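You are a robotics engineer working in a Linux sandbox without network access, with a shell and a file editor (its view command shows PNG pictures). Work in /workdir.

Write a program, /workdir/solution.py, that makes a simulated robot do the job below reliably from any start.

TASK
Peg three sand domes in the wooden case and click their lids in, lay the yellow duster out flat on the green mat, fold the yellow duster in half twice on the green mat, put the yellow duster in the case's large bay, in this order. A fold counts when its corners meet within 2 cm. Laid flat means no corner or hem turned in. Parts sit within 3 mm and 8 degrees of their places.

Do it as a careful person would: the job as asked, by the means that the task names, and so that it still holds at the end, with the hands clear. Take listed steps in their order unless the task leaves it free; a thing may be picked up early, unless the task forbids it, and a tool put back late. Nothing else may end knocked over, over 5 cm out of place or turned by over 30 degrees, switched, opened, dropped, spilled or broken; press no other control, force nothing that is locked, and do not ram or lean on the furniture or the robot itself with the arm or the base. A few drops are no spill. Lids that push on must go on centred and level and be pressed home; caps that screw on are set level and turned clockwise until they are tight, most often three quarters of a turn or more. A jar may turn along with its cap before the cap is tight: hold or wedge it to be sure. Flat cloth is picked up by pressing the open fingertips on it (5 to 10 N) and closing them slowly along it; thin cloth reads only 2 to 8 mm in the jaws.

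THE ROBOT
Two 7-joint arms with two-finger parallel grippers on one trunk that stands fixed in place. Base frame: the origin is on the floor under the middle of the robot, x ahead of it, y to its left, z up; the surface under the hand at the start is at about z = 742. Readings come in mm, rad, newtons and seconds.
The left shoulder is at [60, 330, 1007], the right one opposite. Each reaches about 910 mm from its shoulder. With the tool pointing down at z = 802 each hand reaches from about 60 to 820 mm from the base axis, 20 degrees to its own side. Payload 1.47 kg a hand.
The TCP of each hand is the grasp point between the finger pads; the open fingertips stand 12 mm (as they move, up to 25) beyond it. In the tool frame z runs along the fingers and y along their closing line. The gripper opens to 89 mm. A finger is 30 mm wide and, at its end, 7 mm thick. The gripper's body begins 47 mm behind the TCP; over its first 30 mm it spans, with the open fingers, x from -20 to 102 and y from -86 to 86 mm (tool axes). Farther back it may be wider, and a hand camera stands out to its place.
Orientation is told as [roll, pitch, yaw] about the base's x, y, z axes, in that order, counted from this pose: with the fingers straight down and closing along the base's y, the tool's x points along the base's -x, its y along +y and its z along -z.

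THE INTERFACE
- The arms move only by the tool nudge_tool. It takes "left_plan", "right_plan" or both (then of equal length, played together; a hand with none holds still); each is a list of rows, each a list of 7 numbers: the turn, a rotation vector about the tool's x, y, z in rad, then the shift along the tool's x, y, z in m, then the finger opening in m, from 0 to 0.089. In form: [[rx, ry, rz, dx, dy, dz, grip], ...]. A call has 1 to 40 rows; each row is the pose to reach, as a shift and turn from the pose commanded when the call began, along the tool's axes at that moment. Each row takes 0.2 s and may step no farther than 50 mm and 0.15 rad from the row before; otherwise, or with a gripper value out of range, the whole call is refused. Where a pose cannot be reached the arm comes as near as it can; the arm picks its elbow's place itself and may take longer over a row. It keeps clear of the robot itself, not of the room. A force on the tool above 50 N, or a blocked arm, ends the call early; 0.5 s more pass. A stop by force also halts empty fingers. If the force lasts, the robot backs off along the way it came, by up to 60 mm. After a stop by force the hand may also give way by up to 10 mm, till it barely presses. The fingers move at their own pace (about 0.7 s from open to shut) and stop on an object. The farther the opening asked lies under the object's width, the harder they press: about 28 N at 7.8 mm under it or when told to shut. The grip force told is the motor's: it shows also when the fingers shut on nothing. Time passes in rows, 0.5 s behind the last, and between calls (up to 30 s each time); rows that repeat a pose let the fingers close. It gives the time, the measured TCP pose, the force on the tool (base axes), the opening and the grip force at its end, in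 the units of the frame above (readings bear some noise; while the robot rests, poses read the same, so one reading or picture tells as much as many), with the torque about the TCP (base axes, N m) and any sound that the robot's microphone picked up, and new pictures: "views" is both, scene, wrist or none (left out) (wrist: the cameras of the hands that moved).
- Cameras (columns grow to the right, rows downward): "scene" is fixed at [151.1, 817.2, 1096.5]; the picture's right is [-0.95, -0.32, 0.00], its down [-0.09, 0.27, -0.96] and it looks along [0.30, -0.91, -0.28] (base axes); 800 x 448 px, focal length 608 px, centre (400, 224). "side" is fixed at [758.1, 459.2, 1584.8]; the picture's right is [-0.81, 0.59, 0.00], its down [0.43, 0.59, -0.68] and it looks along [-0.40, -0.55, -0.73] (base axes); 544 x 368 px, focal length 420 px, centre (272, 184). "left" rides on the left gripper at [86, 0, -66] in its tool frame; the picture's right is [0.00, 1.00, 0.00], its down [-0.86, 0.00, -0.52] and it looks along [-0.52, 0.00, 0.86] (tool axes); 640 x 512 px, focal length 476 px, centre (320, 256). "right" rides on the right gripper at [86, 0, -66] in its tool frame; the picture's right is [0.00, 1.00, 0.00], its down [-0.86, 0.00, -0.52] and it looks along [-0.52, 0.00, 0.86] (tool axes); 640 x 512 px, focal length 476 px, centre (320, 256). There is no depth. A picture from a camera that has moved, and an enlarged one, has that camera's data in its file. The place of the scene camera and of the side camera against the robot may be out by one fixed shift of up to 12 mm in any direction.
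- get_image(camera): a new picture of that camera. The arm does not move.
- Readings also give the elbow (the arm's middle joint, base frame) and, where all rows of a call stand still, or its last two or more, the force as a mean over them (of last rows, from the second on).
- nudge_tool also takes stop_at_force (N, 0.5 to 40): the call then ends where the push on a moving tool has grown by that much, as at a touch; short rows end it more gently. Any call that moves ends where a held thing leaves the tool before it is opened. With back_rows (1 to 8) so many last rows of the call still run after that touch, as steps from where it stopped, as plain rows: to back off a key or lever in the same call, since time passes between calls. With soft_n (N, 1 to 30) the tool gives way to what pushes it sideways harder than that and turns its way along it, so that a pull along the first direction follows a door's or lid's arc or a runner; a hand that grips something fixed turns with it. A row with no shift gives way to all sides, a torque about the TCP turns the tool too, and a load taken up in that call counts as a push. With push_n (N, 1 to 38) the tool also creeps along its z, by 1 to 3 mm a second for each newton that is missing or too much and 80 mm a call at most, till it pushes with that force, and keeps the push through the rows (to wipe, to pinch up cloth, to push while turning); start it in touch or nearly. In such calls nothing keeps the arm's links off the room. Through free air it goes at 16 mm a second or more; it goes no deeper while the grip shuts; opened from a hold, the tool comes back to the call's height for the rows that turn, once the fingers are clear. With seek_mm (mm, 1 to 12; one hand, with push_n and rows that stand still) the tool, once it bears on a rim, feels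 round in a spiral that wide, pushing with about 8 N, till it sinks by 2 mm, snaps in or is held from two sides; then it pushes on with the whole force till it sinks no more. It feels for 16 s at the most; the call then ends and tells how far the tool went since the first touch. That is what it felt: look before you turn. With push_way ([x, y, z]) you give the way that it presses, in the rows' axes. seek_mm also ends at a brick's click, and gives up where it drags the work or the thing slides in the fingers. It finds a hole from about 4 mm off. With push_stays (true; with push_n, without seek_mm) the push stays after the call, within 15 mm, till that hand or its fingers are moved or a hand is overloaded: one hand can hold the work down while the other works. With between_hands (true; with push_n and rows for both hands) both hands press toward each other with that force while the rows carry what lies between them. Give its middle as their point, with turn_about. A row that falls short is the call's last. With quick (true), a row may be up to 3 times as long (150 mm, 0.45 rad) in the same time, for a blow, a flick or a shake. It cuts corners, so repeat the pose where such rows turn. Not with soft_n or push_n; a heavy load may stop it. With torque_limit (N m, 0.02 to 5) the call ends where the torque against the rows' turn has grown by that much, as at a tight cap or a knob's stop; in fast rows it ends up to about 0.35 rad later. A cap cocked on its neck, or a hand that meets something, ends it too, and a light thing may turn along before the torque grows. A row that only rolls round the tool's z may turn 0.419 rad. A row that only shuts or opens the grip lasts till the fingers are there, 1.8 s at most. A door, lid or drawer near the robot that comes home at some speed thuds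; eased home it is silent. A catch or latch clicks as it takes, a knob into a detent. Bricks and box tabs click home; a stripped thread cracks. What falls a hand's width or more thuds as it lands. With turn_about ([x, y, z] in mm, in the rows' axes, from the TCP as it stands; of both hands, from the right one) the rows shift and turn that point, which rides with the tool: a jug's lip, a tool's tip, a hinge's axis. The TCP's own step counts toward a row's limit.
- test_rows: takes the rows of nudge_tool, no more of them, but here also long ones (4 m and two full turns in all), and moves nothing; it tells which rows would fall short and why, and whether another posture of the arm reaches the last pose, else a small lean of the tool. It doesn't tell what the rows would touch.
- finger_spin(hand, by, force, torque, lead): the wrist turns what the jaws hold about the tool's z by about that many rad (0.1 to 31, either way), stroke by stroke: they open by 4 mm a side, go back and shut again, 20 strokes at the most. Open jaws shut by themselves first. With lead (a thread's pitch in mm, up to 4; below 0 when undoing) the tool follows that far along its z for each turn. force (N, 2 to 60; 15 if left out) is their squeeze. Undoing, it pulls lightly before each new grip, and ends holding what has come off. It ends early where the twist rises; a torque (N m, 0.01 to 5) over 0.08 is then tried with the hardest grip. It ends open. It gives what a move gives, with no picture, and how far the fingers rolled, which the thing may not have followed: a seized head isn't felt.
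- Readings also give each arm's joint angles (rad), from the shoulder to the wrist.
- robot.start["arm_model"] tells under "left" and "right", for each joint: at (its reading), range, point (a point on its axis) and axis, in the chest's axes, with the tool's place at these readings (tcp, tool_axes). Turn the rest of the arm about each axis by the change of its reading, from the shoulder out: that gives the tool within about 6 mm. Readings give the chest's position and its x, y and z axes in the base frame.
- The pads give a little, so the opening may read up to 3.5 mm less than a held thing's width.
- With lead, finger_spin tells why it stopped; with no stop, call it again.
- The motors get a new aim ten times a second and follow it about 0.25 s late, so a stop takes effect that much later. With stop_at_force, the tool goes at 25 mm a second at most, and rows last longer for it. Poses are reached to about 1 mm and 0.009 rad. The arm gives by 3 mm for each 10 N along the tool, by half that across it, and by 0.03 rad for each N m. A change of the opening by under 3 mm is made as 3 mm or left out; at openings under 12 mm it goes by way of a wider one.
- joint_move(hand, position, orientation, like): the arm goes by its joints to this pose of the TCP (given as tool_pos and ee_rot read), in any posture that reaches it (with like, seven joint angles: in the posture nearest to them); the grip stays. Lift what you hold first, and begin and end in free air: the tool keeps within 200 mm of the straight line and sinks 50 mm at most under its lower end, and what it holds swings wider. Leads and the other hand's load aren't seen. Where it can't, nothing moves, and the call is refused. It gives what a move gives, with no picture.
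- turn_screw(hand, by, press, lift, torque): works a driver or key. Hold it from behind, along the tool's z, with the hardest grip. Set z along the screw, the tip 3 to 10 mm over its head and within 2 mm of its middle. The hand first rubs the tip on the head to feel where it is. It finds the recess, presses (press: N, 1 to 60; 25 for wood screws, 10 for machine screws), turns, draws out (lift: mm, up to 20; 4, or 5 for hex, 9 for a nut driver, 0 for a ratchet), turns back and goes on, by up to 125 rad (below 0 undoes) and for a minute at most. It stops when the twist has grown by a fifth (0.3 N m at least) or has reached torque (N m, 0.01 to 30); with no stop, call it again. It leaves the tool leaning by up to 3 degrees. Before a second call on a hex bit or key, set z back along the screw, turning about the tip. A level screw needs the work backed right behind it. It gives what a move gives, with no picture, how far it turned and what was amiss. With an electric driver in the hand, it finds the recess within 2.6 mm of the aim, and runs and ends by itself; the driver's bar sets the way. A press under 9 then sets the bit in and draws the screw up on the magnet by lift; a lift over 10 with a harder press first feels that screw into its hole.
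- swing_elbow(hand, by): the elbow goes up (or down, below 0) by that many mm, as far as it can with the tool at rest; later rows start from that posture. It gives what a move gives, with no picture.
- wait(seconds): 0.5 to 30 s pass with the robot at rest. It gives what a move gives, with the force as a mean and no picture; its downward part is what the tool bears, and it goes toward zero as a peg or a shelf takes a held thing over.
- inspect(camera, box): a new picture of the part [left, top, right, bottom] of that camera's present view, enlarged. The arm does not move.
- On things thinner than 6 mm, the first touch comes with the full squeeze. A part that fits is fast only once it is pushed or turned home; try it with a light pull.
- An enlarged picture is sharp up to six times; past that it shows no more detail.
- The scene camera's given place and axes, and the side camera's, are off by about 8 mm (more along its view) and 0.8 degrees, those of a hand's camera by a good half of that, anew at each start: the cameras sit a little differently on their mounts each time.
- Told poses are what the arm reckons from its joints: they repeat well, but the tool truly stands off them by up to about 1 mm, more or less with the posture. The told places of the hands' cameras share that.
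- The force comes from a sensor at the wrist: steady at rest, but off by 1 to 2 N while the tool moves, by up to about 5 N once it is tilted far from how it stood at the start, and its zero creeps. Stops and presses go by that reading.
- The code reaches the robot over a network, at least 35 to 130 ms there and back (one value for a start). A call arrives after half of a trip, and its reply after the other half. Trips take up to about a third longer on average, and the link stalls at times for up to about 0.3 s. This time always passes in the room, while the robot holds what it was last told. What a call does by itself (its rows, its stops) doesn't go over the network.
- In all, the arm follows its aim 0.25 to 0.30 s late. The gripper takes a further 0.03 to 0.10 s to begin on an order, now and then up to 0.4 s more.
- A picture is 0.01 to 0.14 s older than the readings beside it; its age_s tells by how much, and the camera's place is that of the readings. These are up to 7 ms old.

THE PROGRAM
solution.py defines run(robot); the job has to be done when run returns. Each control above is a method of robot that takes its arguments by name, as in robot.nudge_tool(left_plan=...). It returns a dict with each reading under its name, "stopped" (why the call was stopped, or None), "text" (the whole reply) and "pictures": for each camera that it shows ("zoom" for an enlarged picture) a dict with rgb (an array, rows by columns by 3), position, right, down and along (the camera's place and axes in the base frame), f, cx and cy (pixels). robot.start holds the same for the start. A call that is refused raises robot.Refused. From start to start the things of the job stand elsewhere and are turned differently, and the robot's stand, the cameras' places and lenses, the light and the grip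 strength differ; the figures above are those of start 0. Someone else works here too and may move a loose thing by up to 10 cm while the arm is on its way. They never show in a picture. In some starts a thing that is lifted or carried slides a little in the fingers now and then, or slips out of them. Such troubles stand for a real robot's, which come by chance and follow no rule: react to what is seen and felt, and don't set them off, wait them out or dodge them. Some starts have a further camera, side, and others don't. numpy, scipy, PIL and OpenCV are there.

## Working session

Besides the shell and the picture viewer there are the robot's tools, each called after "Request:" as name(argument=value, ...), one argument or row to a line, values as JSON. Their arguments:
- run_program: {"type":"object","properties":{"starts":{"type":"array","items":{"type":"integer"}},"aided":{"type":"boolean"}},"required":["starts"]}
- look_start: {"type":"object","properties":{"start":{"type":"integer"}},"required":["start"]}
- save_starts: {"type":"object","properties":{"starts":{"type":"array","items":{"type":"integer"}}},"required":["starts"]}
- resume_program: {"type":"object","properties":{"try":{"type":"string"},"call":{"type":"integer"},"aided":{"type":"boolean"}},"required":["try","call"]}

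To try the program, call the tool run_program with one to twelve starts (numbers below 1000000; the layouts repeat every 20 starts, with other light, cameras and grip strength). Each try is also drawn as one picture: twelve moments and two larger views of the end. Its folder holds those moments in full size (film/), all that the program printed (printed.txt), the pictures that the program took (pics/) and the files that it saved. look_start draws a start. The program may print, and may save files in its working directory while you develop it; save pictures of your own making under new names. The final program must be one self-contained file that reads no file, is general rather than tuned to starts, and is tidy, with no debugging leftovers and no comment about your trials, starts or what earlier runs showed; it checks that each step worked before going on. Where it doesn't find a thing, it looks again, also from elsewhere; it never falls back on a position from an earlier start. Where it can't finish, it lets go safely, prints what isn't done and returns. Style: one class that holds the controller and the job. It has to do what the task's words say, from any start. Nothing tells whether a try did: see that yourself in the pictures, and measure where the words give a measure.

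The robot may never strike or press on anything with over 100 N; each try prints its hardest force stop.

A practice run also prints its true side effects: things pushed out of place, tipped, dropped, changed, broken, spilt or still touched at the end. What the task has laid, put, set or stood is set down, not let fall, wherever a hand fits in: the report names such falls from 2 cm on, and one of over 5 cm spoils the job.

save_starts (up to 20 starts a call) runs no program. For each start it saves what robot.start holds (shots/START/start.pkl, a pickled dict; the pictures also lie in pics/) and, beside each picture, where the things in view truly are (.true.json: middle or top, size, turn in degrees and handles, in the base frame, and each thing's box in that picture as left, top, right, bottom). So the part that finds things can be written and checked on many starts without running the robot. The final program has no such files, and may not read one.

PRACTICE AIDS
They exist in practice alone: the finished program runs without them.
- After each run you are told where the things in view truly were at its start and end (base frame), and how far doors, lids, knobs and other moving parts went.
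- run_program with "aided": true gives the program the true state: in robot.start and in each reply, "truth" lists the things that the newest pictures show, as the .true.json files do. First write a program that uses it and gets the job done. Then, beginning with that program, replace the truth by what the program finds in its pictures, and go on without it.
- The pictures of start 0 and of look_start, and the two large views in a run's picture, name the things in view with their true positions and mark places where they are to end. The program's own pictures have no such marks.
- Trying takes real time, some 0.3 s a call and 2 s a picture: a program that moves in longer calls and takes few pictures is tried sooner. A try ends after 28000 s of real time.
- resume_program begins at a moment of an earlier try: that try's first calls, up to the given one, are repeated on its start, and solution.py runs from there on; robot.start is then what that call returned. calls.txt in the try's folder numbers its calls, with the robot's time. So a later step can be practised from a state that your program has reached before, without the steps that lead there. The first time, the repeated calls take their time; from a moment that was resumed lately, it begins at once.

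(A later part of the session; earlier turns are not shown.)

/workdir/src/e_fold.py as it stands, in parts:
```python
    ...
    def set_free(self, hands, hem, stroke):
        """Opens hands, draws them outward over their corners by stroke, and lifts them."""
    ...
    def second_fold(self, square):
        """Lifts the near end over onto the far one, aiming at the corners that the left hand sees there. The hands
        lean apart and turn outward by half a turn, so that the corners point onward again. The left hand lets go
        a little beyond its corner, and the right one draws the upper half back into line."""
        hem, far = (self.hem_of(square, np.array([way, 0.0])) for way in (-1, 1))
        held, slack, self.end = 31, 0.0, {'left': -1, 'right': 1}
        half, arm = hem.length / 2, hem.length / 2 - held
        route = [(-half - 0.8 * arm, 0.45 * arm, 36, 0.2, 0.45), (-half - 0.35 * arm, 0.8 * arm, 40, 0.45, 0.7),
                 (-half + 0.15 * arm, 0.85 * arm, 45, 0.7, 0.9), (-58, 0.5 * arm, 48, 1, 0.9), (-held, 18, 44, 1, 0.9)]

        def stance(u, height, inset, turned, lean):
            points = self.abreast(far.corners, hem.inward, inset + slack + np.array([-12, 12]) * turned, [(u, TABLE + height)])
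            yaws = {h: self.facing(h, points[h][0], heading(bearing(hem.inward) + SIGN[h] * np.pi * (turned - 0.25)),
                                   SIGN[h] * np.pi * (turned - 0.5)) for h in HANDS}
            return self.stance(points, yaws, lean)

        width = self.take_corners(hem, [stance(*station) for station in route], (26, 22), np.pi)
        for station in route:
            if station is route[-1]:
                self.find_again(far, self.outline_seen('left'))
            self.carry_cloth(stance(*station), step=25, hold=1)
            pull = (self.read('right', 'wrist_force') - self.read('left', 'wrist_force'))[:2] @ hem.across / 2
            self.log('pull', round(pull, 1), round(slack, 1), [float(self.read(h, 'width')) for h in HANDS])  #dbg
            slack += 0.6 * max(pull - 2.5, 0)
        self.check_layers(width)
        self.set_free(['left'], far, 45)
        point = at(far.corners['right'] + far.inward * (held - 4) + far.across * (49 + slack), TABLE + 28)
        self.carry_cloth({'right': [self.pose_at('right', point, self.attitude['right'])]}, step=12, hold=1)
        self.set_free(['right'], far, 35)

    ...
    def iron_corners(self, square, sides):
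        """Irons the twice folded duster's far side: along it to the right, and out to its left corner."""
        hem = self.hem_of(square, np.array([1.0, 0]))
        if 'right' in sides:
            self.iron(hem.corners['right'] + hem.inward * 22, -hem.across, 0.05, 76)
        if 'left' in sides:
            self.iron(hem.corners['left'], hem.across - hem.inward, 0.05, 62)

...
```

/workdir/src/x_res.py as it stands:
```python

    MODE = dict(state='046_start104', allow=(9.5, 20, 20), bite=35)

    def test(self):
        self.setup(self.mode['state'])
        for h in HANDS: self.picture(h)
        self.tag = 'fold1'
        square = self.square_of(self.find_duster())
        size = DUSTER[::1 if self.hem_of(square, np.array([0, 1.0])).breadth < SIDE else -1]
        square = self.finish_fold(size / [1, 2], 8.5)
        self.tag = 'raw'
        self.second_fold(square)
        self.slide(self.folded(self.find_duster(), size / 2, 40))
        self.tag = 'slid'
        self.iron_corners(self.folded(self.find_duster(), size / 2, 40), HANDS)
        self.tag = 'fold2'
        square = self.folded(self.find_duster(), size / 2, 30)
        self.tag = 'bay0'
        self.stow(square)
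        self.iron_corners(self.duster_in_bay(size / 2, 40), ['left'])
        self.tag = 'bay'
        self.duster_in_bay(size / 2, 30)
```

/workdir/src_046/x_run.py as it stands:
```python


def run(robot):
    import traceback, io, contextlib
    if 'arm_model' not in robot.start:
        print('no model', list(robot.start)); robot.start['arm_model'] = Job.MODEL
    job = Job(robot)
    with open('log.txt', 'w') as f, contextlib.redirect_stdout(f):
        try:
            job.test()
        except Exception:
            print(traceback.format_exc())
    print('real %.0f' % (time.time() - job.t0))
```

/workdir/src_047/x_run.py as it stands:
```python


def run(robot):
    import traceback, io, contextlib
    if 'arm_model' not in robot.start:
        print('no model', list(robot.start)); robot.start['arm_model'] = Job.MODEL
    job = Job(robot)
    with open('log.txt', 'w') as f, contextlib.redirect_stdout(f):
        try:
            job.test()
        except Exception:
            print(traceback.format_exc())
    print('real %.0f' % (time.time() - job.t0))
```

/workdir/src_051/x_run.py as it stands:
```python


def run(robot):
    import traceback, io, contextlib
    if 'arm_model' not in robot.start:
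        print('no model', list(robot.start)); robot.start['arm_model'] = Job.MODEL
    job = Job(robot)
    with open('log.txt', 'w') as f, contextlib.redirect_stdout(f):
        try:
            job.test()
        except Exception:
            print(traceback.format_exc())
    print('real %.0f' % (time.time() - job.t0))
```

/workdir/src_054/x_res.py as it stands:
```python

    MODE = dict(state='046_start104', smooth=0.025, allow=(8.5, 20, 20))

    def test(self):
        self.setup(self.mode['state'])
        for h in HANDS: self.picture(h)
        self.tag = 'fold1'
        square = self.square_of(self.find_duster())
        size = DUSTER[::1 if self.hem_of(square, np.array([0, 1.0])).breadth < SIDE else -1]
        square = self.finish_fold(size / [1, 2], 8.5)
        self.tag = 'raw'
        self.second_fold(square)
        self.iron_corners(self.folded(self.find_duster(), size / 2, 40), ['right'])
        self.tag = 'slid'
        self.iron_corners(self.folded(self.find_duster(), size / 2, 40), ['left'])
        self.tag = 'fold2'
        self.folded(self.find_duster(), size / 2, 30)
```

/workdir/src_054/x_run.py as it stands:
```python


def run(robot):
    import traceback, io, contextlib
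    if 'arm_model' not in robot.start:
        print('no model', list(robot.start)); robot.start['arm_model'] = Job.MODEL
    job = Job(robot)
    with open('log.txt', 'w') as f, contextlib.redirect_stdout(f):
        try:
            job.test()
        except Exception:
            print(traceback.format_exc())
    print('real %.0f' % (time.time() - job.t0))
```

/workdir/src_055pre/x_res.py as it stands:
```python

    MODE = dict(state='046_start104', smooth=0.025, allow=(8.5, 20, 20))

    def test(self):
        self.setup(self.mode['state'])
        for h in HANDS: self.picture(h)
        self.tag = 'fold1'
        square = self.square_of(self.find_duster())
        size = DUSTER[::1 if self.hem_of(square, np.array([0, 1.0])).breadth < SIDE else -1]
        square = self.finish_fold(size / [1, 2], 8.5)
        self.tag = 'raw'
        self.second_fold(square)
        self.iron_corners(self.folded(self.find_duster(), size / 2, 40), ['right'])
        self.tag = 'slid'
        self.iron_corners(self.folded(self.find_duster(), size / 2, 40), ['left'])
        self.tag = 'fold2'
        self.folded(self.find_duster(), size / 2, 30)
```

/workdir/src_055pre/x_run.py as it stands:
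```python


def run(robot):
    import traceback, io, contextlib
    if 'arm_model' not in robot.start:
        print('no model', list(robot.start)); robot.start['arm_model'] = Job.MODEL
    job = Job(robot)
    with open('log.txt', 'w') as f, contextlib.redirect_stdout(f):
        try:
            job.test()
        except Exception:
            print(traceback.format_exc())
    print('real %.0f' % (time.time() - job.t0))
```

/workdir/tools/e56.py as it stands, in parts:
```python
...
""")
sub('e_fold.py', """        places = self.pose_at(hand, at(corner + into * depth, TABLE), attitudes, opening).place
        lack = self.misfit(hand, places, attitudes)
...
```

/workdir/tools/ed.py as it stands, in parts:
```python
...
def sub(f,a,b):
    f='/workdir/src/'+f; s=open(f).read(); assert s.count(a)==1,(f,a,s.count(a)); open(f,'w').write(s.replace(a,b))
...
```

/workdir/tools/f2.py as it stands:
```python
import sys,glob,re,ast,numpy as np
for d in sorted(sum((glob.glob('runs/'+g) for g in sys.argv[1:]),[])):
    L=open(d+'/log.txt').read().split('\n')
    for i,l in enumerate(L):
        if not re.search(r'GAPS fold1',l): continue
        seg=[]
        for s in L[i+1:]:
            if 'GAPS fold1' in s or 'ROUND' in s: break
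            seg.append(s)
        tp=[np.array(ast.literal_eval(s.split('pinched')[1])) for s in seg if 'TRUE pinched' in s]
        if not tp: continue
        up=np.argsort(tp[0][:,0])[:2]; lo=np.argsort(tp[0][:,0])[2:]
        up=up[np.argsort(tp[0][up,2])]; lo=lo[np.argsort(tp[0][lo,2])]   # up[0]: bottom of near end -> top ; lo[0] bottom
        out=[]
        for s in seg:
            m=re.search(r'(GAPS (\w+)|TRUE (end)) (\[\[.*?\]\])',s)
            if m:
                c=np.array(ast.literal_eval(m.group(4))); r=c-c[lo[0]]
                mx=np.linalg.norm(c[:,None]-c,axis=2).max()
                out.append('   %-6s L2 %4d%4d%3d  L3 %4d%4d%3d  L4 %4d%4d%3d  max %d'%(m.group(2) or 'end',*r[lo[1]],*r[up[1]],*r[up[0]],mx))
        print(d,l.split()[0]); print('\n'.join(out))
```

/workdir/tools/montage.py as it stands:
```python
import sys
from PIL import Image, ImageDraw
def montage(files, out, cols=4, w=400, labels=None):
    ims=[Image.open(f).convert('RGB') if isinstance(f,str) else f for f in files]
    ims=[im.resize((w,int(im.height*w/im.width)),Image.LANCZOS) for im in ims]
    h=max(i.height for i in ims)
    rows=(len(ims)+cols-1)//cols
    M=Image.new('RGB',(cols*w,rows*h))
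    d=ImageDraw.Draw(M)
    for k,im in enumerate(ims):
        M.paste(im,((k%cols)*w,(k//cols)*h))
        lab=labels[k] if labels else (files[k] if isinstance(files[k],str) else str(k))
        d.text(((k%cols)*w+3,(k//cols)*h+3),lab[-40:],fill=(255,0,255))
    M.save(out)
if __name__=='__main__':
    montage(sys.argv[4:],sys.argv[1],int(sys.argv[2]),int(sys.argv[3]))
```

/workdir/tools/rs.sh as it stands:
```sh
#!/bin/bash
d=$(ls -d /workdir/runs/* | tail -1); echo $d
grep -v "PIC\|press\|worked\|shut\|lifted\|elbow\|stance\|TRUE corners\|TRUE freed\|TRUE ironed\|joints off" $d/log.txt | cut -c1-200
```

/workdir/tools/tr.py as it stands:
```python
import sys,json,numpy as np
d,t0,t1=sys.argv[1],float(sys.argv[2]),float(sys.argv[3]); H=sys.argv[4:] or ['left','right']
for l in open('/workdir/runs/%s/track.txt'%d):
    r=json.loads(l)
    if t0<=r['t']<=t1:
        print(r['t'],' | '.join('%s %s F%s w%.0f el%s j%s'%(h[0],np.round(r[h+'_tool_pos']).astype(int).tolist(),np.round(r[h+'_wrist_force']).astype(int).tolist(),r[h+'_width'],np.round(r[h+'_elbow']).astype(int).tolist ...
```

View /workdir/m.png

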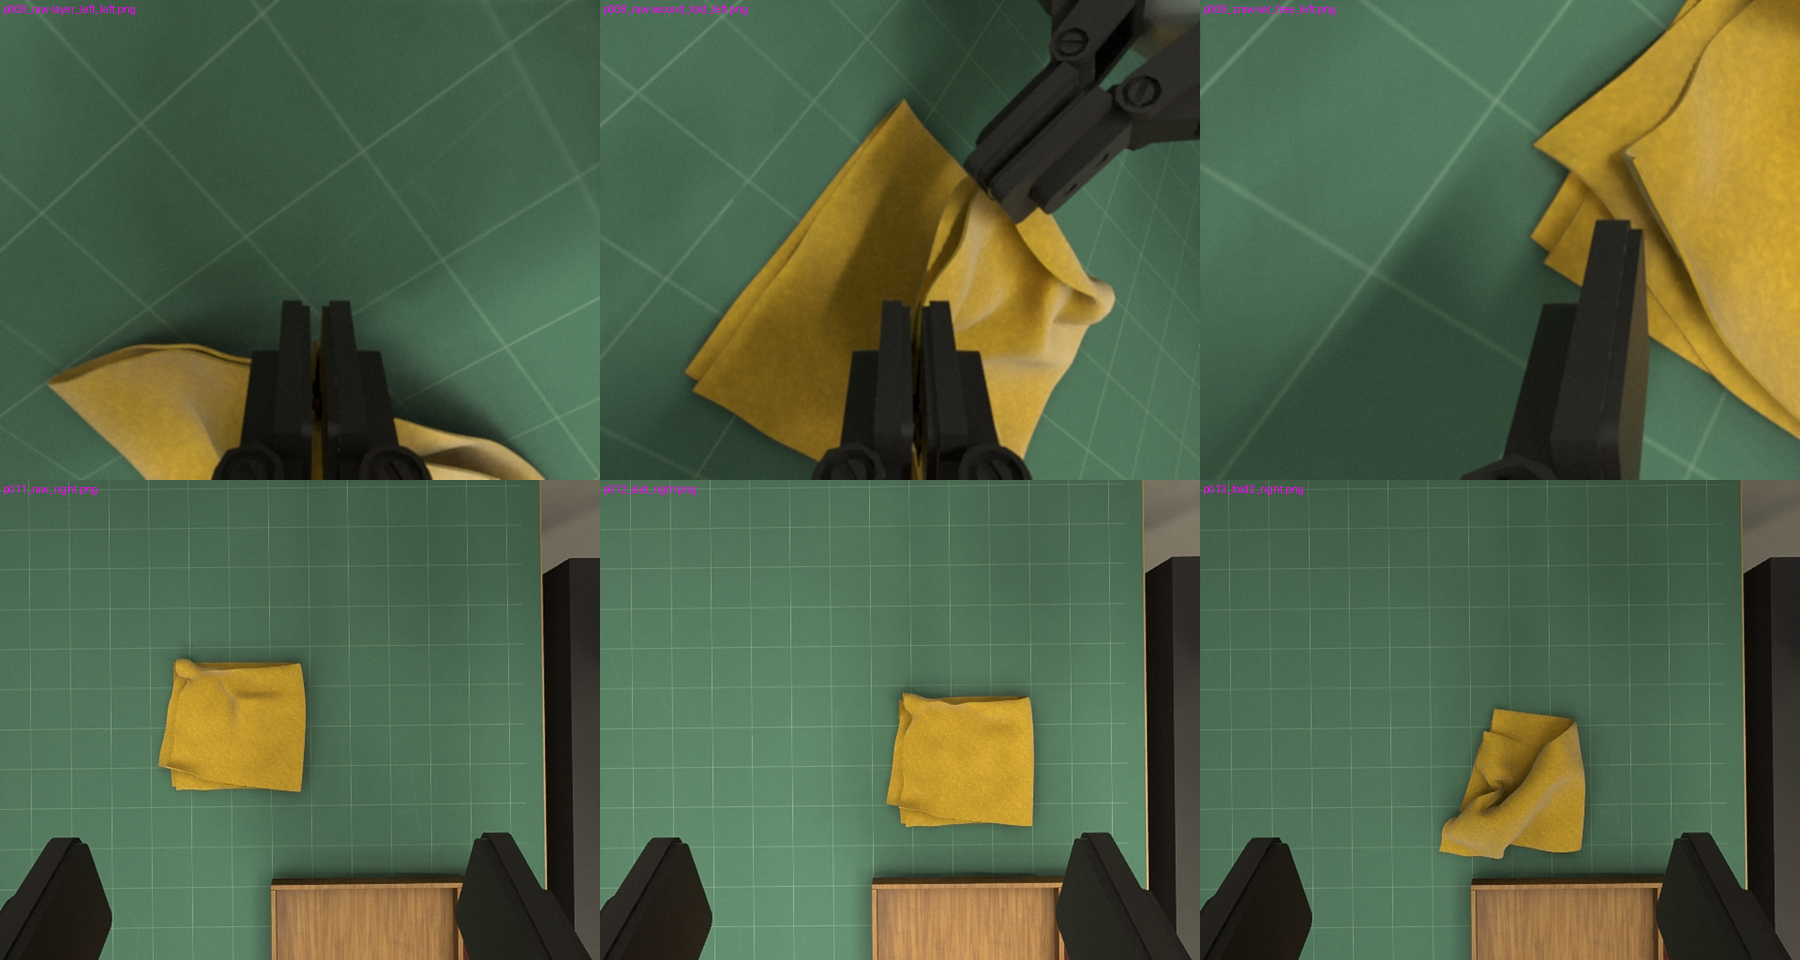

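```bash
cd /workdir; python3 tools/tr.py 055_start104 316 334 right | cut -c1-200; python3 tools/f2.py '05[123]*'; grep -h " ironed " runs/054*/log.txt | awk '{match($0,/F\[[^]]*\]/); print substr($0,RSTART,RLENGTH), $(NF-1)}' | tr '\n' ' ' | cut -c1-2500
```

```text
316.3 r [493, -200, 818] F[0, 0, 0] w12 el[165, -306, 1285] j[0.1, 0.2, 0.2, 2.3, -0.1, 0.7, 0.5] []
317.3 r [493, -200, 779] F[0, 0, 0] w12 el[189, -302, 1274] j[0.2, 0.3, 0.2, 2.3, -0.2, 0.6, 0.6] []
318.7 r [494, -200, 773] F[0, 0, 1] w12 el[194, -302, 1272] j[0.2, 0.3, 0.1, 2.3, -0.2, 0.6, 0.6] []
320.1 r [494, -201, 772] F[-1, 0, 4] w12 el[194, -302, 1271] j[0.2, 0.3, 0.1, 2.3, -0.2, 0.6, 0.6] []
323.3 r [487, -239, 761] F[0, 1, 1] w88 el[192, -312, 1273] j[0.1, 0.3, 0.1, 2.4, -0.2, 0.5, 0.5] []
324.4 r [488, -239, 806] F[-1, 0, 0] w88 el[161, -314, 1287] j[0.1, 0.2, 0.1, 2.3, -0.1, 0.6, 0.4] []
326.5 r [464, -180, 816] F[0, 0, 0] w12 el[139, -307, 1293] j[0.2, 0.1, 0.2, 2.4, -0.0, 0.6, 1.3] []
327.5 r [464, -181, 779] F[0, 0, 0] w12 el[167, -302, 1284] j[0.2, 0.2, 0.2, 2.4, -0.1, 0.5, 1.3] []
328.9 r [464, -181, 772] F[0, 0, 0] w12 el[172, -301, 1281] j[0.2, 0.2, 0.2, 2.4, -0.1, 0.4, 1.3] []
330.2 r [465, -180, 771] F[-2, 0, 4] w12 el[173, -301, 1281] j[0.2, 0.2, 0.2, 2.4, -0.1, 0.4, 1.3] []
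333.0 r [490, -161, 761] F[-2, 0, 5] w75 el[199, -292, 1267] j[0.2, 0.3, 0.2, 2.3, -0.1, 0.5, 1.4] []
runs/051_start104 240.2
   end    L2   -1   2  2  L3  -23  -8 45  L4  -14 -36 33  max 51
   freed  L2   -2   2  2  L3   -6  11  7  L4  -16  -1 28  max 32
   end    L2   -1   2  2  L3   12 -27  3  L4    3 -35 25  max 43
   freed  L2    0   2  2  L3   12 -27  3  L4    4 -34 25  max 42
   raw    L2    0   2  2  L3   12 -27  3  L4    4 -34 25  max 42
   ironed L2   -1   3  2  L3   13 -27  0  L4    7 -29 15  max 35
   fold2  L2   -1   3  2  L3   13 -27  0  L4    7 -29 15  max 35
runs/052_start104 242.2
   end    L2   -2   2  3  L3  -19 -14 46  L4  -18 -33 31  max 51
   freed  L2   -1   1  3  L3   -4   5 20  L4  -18  -6 37  max 41
   end    L2   -1   2  3  L3    7  -2 14  L4   -4 -14 30  max 33
   freed  L2   -1   2  1  L3    7  -1  8  L4    1  -8 21  max 22
   raw    L2   -1   2  1  L3    7  -1  8  L4    1  -8 21  max 22
   slid   L2   -2   2  1  L3    6  -2  7  L4    0  -8 20  max 21
   fold2  L2    0   2  1  L3    8   0  2  L4   -8   9 10  max 20
runs/053_start104 242.2
   end    L2   -2   2  2  L3  -16 -27 40  L4  -23 -31 26  max 50
   freed  L2   -2   3  3  L3    2  10 17  L4  -12   3 25  max 27
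   end    L2   -2   3  3  L3    4   2 16  L4  -10  -6 25  max 27
   freed  L2   -3   2  4  L3    4   2 12  L4   -9  -3 24  max 25
   raw    L2   -3   2  4  L3    4   2 12  L4   -9  -3 24  max 25
   slid   L2   -2   2  4  L3    5   3  9  L4   -8   4 20  max 21
   fold2  L2   -2   3  1  L3    6   4  1  L4   -7  13 11  max 18
F[-0.8, 1.7, 6.1] w89.2 F[0.7, -0.3, 2.8] w88.0 F[-0.2, -0.7, 4.0] w74.4 F[-0.9, 1.0, 2.6] w74.4 F[0.3, 2.2, 7.1] w88.8 F[-0.3, -0.5, 4.0] w88.4 F[-0.1, 0.2, 2.7] w88.0 F[-0.4, 1.8, 3.3] w88.7 F[-0.4, 2.4, 2.8] w87.7 F[-1.5, 0.2, 3.8] w74.1 F[-0.4, -0.3, 2.8] w74.1 F[-0.1, -1.2, 5.2] w88.8 F[0.8, -1.7, 6.4] w89.2 F[-0.8, 1.2, 1.9] w87.6 F[-1.1, -0.1, 2.9] w74.4 F[-1.3, -0.6, 3.8] w74.4 F[-0.3, -0.3, 3.1] w88.8 F[0.6, -1.2, 6.1] w88.8 F[0.2, -0.5, 4.1] w88.4 F[-0.2, -0.6, 2.3] w88.8 F[-0.8, -0.2, 3.8] w88.8 F[-1.5, -0.5, 5.1] w88.8 F[-0.4, -0.6, 3.1] w88.0 F[-1.3, -0.2, 8.9] w88.4 F[0.6, 0.1, 2.8] w88.1 F[1.2, -0.3, 3.5] w88.3 F[-0.4, 0.0, 3.0] w88.3 F[-0.1, -0.2, 3.2] w88.1 F[-0.8, 0.2, 2.5] w88.1 F[1.1, -0.2, 2.9] w88.3 F[0.3, -0.2, 2.4] w88.3 F[-0.3, 0.0, 3.4] w88.1 F[-0.3, 0.1, 3.5] w88.1 F[0.3, 0.5, 2.8] w88.3 F[0.0, 0.2, 2.8] w88.3 F[-0.4, 0.7, 3.4] w88.1 F[-0.4, 0.8, 5.2] w88.8 F[0.9, 0.5, 2.1] w88.3 F[0.6, 0.2, 2.8] w88.3 F[0.7, 1.8, 6.3] w88.1 F[0.7, 0.5, 2.1] w88.3 F[0.0, -0.6, 3.0] w74.3 F[1.7, 0.7, 5.2] w88.8 F[1.2, -0.2, 1.4] w88.4 F[0.1, 0.2, 4.0] w87.0 F[0.2, -1.9, 4.2] w75.1 F[-1.6, -1.6, 2.9] w74.0 F[-1.9, -0.7, 3.2] w88.8 F[0.7, 0.4, 3.2] w87.7 F[1.4, 0.6, 4.3] w88.4 F[0.2, -0.3, 5.5] w88.8 F[0.0, -1.0, 6.1] w89.2 F[0.3, -0.4, 5.4] w88.4 F[-0.8, -0.1, 3.2] w88.8 F[-0.5, -0.2, 3.4] w88.8 F[-0.4, 0.5, 1.6] w88.0 F[-0.9, -0.6, 2.6] w74.4 F[-1.2, -1.6, 4.2] w74.4 F[-0.1, 0.5, 1.9] w88.9 F[-1.1, -1.5, 4.2] w74.5 F[-1.2, -0.4, 2.9] w74.9 F[-2.0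, 0.2, 3.2] w87.9 F[-2.0, -0.6, 3.3] w87.9 F[0.0, -1.0, 3.5] w88.5 F[-0.6, -1.1, 3.6] w88.5 F[-1.0, 0.0, 3.7] w87.9 F[-0.6, 0.3, 2.6] w88.8 F[-0.7, 0.3, 2.4] w88.8 F[-0.7, 0.4, 2.9] w88.5 F[-2.0, 0.1, 2.4] w88.5 F[-1.5, 0.0, 2.2] w87.9 F[0.2, -1.7, 5.2] w88.5 F[0.3, 0.0, 3.0] w87.9 F[-0.4, 0.8, 2.5] w87.9 F[-1.5, -1.2, 4.2] w74.5 F[0.7, 0.1, 7.0] w88.1 F[0.2, -0.5, 3.7] w88.1 F[0.4, -1.5, 5.1] w88.3 F[0.7, -1.3, 2.1] w88.3 F[0.9, -1.2, 1.5] w88.3 F[1.1, -1.5, 2.2] w88.8 F[1.5, -2.4, 2.0] w88.3 F[0.7, -1.8, 3.2] w88.1 F[-0.2, -2.0, 3.7] w73.9 F[-0.3, -0.5, 3.4] w73.9 F[-0.8, 1.1, 4.5] w88.1 F[-1.2, 0.9, 3.4] w88.3 F[-0.9, 1.1, 3.4] w88.8 F[-0.2, 1.4, 3.7] w88.1 F[-0.7, -0.7, 3.5] w73.9 F[-1.2, -0.6, 3.6] w73.9 F[0.7, 2.4, 5.1] w88.8 F[0.2, -0.2, 2.9] w88.1 F[0.5, 0.2, 2.6] w87.6 
```

```bash
cd /workdir/tools; cat > e57.py <<'E'
from ed import *
sub('e_fold.py', "inset + slack + np.array([-12, 12]) * turned,", "inset + slack + np.array([-1, 1]) * (21 + slack) * turned ** 2,")
sub('e_fold.py', "far.across * (49 + slack)", "far.across * 49")
sub('e_fold.py', "-hem.across, 0.05, 76)", "-hem.across, 0.06, 76)")
sub('e_fold.py', "hem.across - hem.inward, 0.05, 62)", "hem.across - hem.inward, 0.07, 62)")
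sub('e_fold.py', "self.set_free(['left'], far, 45)", "self.set_free(['left'], far, 38)")
E
python3 e57.py; cd ..; tools/build.sh x_res.py
```

```text
(no output)
```

Request:
resume_program(
  try="046_start104",
  call=136,
  aided=true,
)

```text
start 104: the program ran to its end; ended at 400 s after 121 calls; force stops 0; side effects: none; picture: runs/056_start104/film.png
truly, at the start (base frame, mm): collared sand dome middle [256.0, 309.0, 765.0], turned -124.0 degrees; collared sand dome middle [355.0, 274.0, 768.0], turned -90.0 degrees; collared sand dome middle [469.0, 269.0, 765.0], turned -32.0 degrees; cast lid middle [312.0, 216.0, 756.0], turned -46.0 degrees; cast lid middle [251.0, 188.0, 748.0], turned 120.0 degrees; cast lid middle [352.0, 224.0, 756.0], turned 47.0 degrees; yellow duster middle [535.0, -333.0, 761.0], its own corners [[525.0, -357.0, 743.0], [410.0, -370.0, 752.0], [497.0, -377.0, 743.0], [664.0, -325.0, 743.0]], 30% lying open; green mat top [591.0, 10.0, 742.0], turned -90.0 degrees; case's large bay top [427.0, 50.0, 748.0], turned -90.0 degrees; wooden case middle [390.0, 50.0, 754.0], turned -90.0 degrees; dome board middle [355.0, 250.0, 746.0], turned -90.0 degrees
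truly, at the end (base frame, mm): collared sand dome middle [256.0, 309.0, 765.0], turned -124.0 degrees; collared sand dome middle [355.0, 274.0, 768.0], turned -90.0 degrees; collared sand dome middle [469.0, 269.0, 765.0], turned -32.0 degrees; cast lid middle [312.0, 216.0, 756.0], turned -46.0 degrees; cast lid middle [251.0, 188.0, 748.0], turned 120.0 degrees; cast lid middle [352.0, 224.0, 756.0], turned 47.0 degrees; yellow duster middle [407.0, 65.0, 753.0], its own corners [[488.0, 130.0, 749.0], [486.0, 132.0, 750.0], [495.0, 143.0, 749.0], [480.0, 147.0, 757.0]], 27% lying open; green mat top [591.0, 10.0, 742.0], turned -90.0 degrees; case's large bay top [427.0, 50.0, 748.0], turned -90.0 degrees; wooden case middle [390.0, 50.0, 754.0], turned -90.0 degrees; dome board middle [355.0, 250.0, 746.0], turned -90.0 degrees
real 659
```

```bash
cd /workdir; tools/rs.sh | grep -v "GAPS\|TRUE end\|TRUE leg\| leg "; python3 tools/f2.py '056*'; cd runs/056_start104; python3 ../../tools/montage.py ../../m.png 3 600 p*raw_right.png p*_fold2_right.png p*bay0-layer_left*.png p*zbay0-set_free*.png p*_bay0_left.png p*_bay_left.png
```

```text
/workdir/runs/056_start104
 242.2 FOLDED fold1 off 5.2 [330. 156.] over [2.0, -1.0, 7.0, 1.0] wavy 3 blunt [3.0, 2.0, 1.0, 1.0] skew 2 rucks 0
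 242.2 SMOOTH [0. 0. 0. 0.] [3. 2. 1. 1.]
 245.8 astride left [-6.95 -0.06  0.05] 0
 245.8 astride right [-2.37 -0.06 -0.06] 0
 245.8 way [-6.95  0.15 -0.25] 25
 250.9 corner left 26 [ 343. -170.] [ 344. -170.]
 261.5   TRUE pinched [[677, -176, 1], [674, -174, 3], [361, -188, 53], [358, -186, 24]]
 262.7 layer left 0.0 0.0 2.9
 262.7   TRUE checked [[677, -176, 1], [674, -174, 3], [366, -195, 71], [363, -193, 43]]
 264.5 astride right [-2.37 -0.06 -0.06] 0
 266.3 corner right 22 [ 342. -329.] [ 336. -323.]
 276.0   TRUE pinched [[671, -175, 1], [667, -172, 3], [358, -195, 51], [362, -202, 24]]
 278.4 pull -0.1 0.0 [2.9, 2.6]
 280.7 pull 0.6 0.0 [2.9, 2.6]
 283.1 pull 1.0 0.0 [2.9, 2.6]
 285.6 pull 0.6 0.0 [2.9, 2.6]
 285.6 far {'left': [682.0, -175.0], 'right': [680.0, -334.0]} {'left': [-8.0, 4.0], 'right': [-9.0, -0.0]}
 287.6 pull 2.9 0.0 [2.9, 2.6]
 287.6 end l [651.8, -183.1, 788.4] o[-3.94, 0.0, -0.91] F[0.2, -2.9, 0.1] w2.9 ff25.0
 293.2 end r [655.6, -298.2, 798.4] o[-5.51, -0.05, 0.85] F[-0.2, 0.5, -0.4] w2.6 ff25.9
 300.0 FOLDED raw off 11.1 [165. 156.] over [10.0, 6.0, 0.0, -1.0] wavy 10 blunt [8.0, 8.0, 11.0, 3.0] skew 6 rucks 79
 311.0 slid r [427.9, -209.8, 761.0] o[-3.14, 0.01, 0.0] F[1.0, -0.7, 3.6] w80.3 ff1.7
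 315.0 FOLDED slid off 11.0 [165. 156.] over [13.0, 7.0, 3.0, -0.0] wavy 9 blunt [11.0, 6.0, 10.0, 3.0] skew 7 rucks 201
 315.0 iron right [ 481. -290.] [-0.11 -0.99] 0.06 cost 0.01
 325.5 ironed r [487.0, -238.5, 762.2] o[-3.24, -0.0, -0.06] F[-0.6, 1.2, 4.2] w85.8 ff1.8
 327.2 iron right [ 522. -134.] [0.78 0.63] 0.07 cost 0.02
 335.8 ironed r [485.7, -162.9, 764.8] o[-4.04, 0.04, 0.04] F[-0.8, -0.8, 3.6] w73.9 ff1.4
 338.8 FOLDED fold2 off 11.5 [165. 156.] over [16.0, 7.0, 6.0, -0.0] wavy 8 blunt [10.0, 4.0, 9.0, 3.0] skew 9 rucks 20
 342.2 astride left [-2.46  0.06  0.05] 0
 342.2 astride right [-0.88 -0.05  0.06] 0
 342.2 way [-2.46 -0.3  -0.15] 26
 345.0 corner left 35 [ 527. -144.] [ 529. -143.]
 355.1   TRUE pinched [[502, -165, 28], [500, -166, 32], [511, -159, 27], [503, -163, 48]]
 356.5 layer left 0.0 0.0 3.8
 356.5   TRUE checked [[495, -171, 46], [493, -172, 50], [504, -165, 45], [496, -168, 67]]
 358.3 astride right [-0.88 -0.05  0.06] 0
 360.9 corner right 29 [ 344. -126.] [ 364. -132.]
 371.2   TRUE pinched [[489, -167, 29], [489, -167, 34], [498, -161, 24], [498, -161, 55]]
 378.8 end l [487.5, 107.9, 793.8] o[-2.36, -0.25, 0.0] F[-1.5, 0.1, 0.5] w3.8 ff25.6 | r [360.6, 107.9, 793.8] o[-0.79, 0.25, 0.0] F[1.6, -0.3, 0.0] w4.5 ff25.4
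 385.9 FOLDED bay0 off 16.7 [165. 156.] over [1.0, -2.0, 7.0, 14.0] wavy 11 blunt [2.0, 12.0, 2.0, 2.0] skew 4 rucks 87
 385.9 in bay [110. 102.]
 385.9 iron left [493. 144.] [0.73 0.68] 0.07 cost 0.02
 396.4 ironed l [458.9, 113.8, 771.6] o[-3.97, 0.05, 0.04] F[-0.7, -0.7, 3.1] w74.2 ff1.5
 399.6 FOLDED bay off 20.0 [165. 156.] over [4.0, -1.0, 7.0, 19.0] wavy 11 blunt [3.0, 12.0, 5.0, 1.0] skew 0 rucks 107
 399.6 in bay [108. 100.]
runs/056_start104 242.2
   end    L2   -4   3  2  L3  -25  -3 44  L4  -20 -27 32  max 50
   freed  L2   -4   4  3  L3   -2   5 30  L4  -23  -2 39  max 45
   end    L2   -4   4  2  L3   17 -15 19  L4   -4 -21 33  max 39
   freed  L2   -4   2  3  L3   18 -10  1  L4    2 -16 23  max 28
   raw    L2   -4   2  3  L3   18 -10  1  L4    2 -16 23  max 28
   slid   L2   -4   2  3  L3   20 -10  1  L4    4 -16 24  max 29
   fold2  L2   -4   4  2  L3   23  -8  0  L4    6  -4 15  max 29
   end    L2    0  -2  4  L3    8   7 -4  L4    8  -1 26  max 31
   freed  L2   -4   2  0  L3    6  12  0  L4  -10  15  7  max 19
   bay0   L2   -4   2  0  L3    6  12  0  L4  -10  15  7  max 19
   bay    L2   -2   2  1  L3    7  13  0  L4   -8  17  8  max 20
```

View /workdir/m.png

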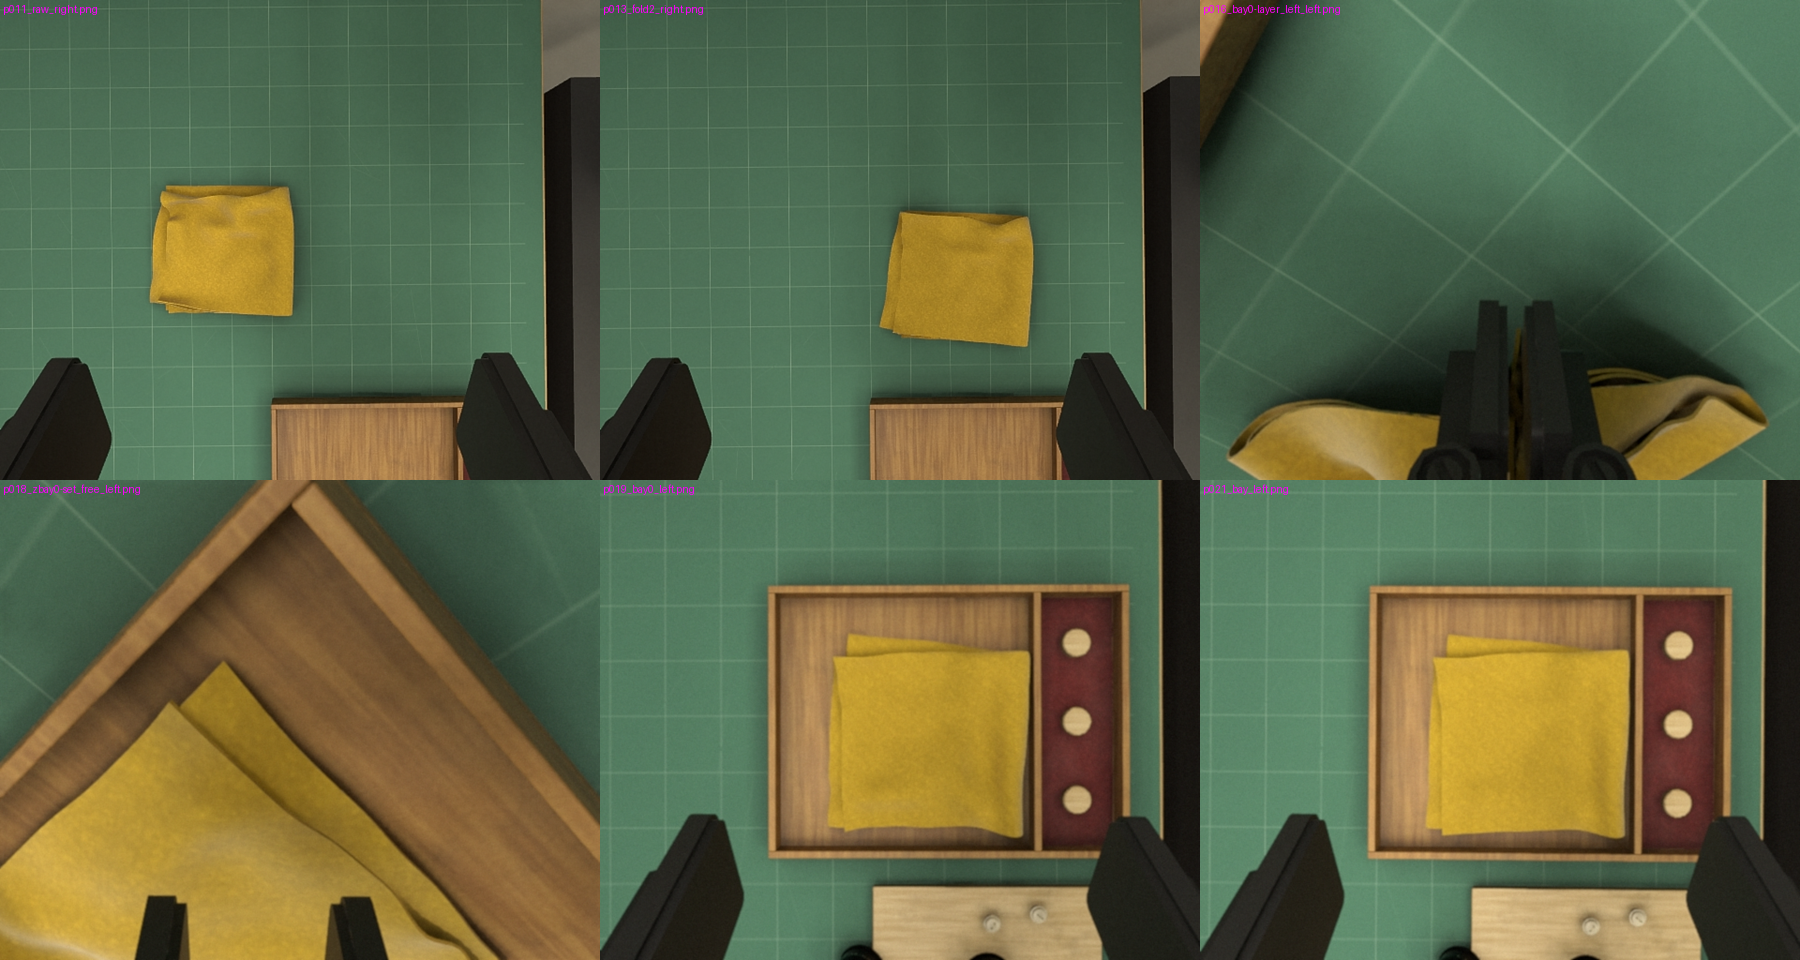

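```bash
cd /workdir; ls; ls src tools; wc -l src/*.py; cat tools/build.sh
```

```text
base.py
cloth1.py
exp1.py
exp2.py
exp3.py
exp4.py
exp5.py
m.png
pics
runs
shots
solution.py
src
src_043
src_044
src_045
src_046
src_047
src_051
src_054
src_055pre
start0
tmp
tools
src:
a_head.py
a_solid.py
b_job.py
b_motion.py
c_fit.py
c_vision.py
d_0survey.py
d_1parts.py
e_cloth.py
e_fold.py
f_job.py
x_cloth.py
x_flip.py
x_fold.py
x_full.py
x_grip.py
x_parts.py
x_pinch.py
x_res.py
x_run.py
x_scoop.py
x_stroke.py
x_survey.py
x_touch.py
y_state.py
z_debug.py

tools:
astr.py
build.sh
cal.py
coarse.py
corner.py
crease.py
cropm.py
dims.py
dims2.py
domecmp.py
domefit.py
domeprof.py
e3.py
e47.py
e47b.py
e47c.py
e48.py
e49.py
e50.py
e51.py
e52.py
e53.py
e54.py
e55.py
e56.py
e57.py
ed.py
f1.py
f1b.py
f2.py
fits.py
foldgeo.py
grasps.py
grid.py
ins.py
ins2.py
kin.py
missed.py
mock.py
mock2.py
mockall.py
mockflat.py
mockflip.py
mockfold.py
mockstroke.py
montage.py
nf.py
old054.py
pics.py
pinches.py
pr.sh
prof.py
relay.py
rounds.py
rs.sh
seq.py
spots.py
state.py
sum.py
tr.py
util.py
   154 src/a_head.py
    27 src/a_solid.py
     3 src/b_job.py
   295 src/b_motion.py
   114 src/c_fit.py
   143 src/c_vision.py
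   198 src/d_0survey.py
   336 src/d_1parts.py
   517 src/e_cloth.py
   358 src/e_fold.py
    21 src/f_job.py
    22 src/x_cloth.py
    88 src/x_flip.py
    26 src/x_fold.py
    11 src/x_full.py
    52 src/x_grip.py
    18 src/x_parts.py
    47 src/x_pinch.py
    22 src/x_res.py
    13 src/x_run.py
     8 src/x_scoop.py
     7 src/x_stroke.py
    42 src/x_survey.py
    31 src/x_touch.py
     2 src/y_state.py
    74 src/z_debug.py
  2629 total
#!/bin/bash
# build.sh experiment-file
cd /workdir/src; cat a_head.py a_solid.py b_job.py b_motion.py c_vision.py c_fit.py $(ls d_*.py 2>/dev/null) $(ls e_*.py) f_job.py z_debug.py y_state.py $1 x_run.py > ../solution.py; python3 -c "import ast;ast.parse(open('/workdir/solution.py').read())"
grep -oE "^    def \w+" ../solution.py | sort | uniq -d | sed 's/^/DUPLICATE/'
```

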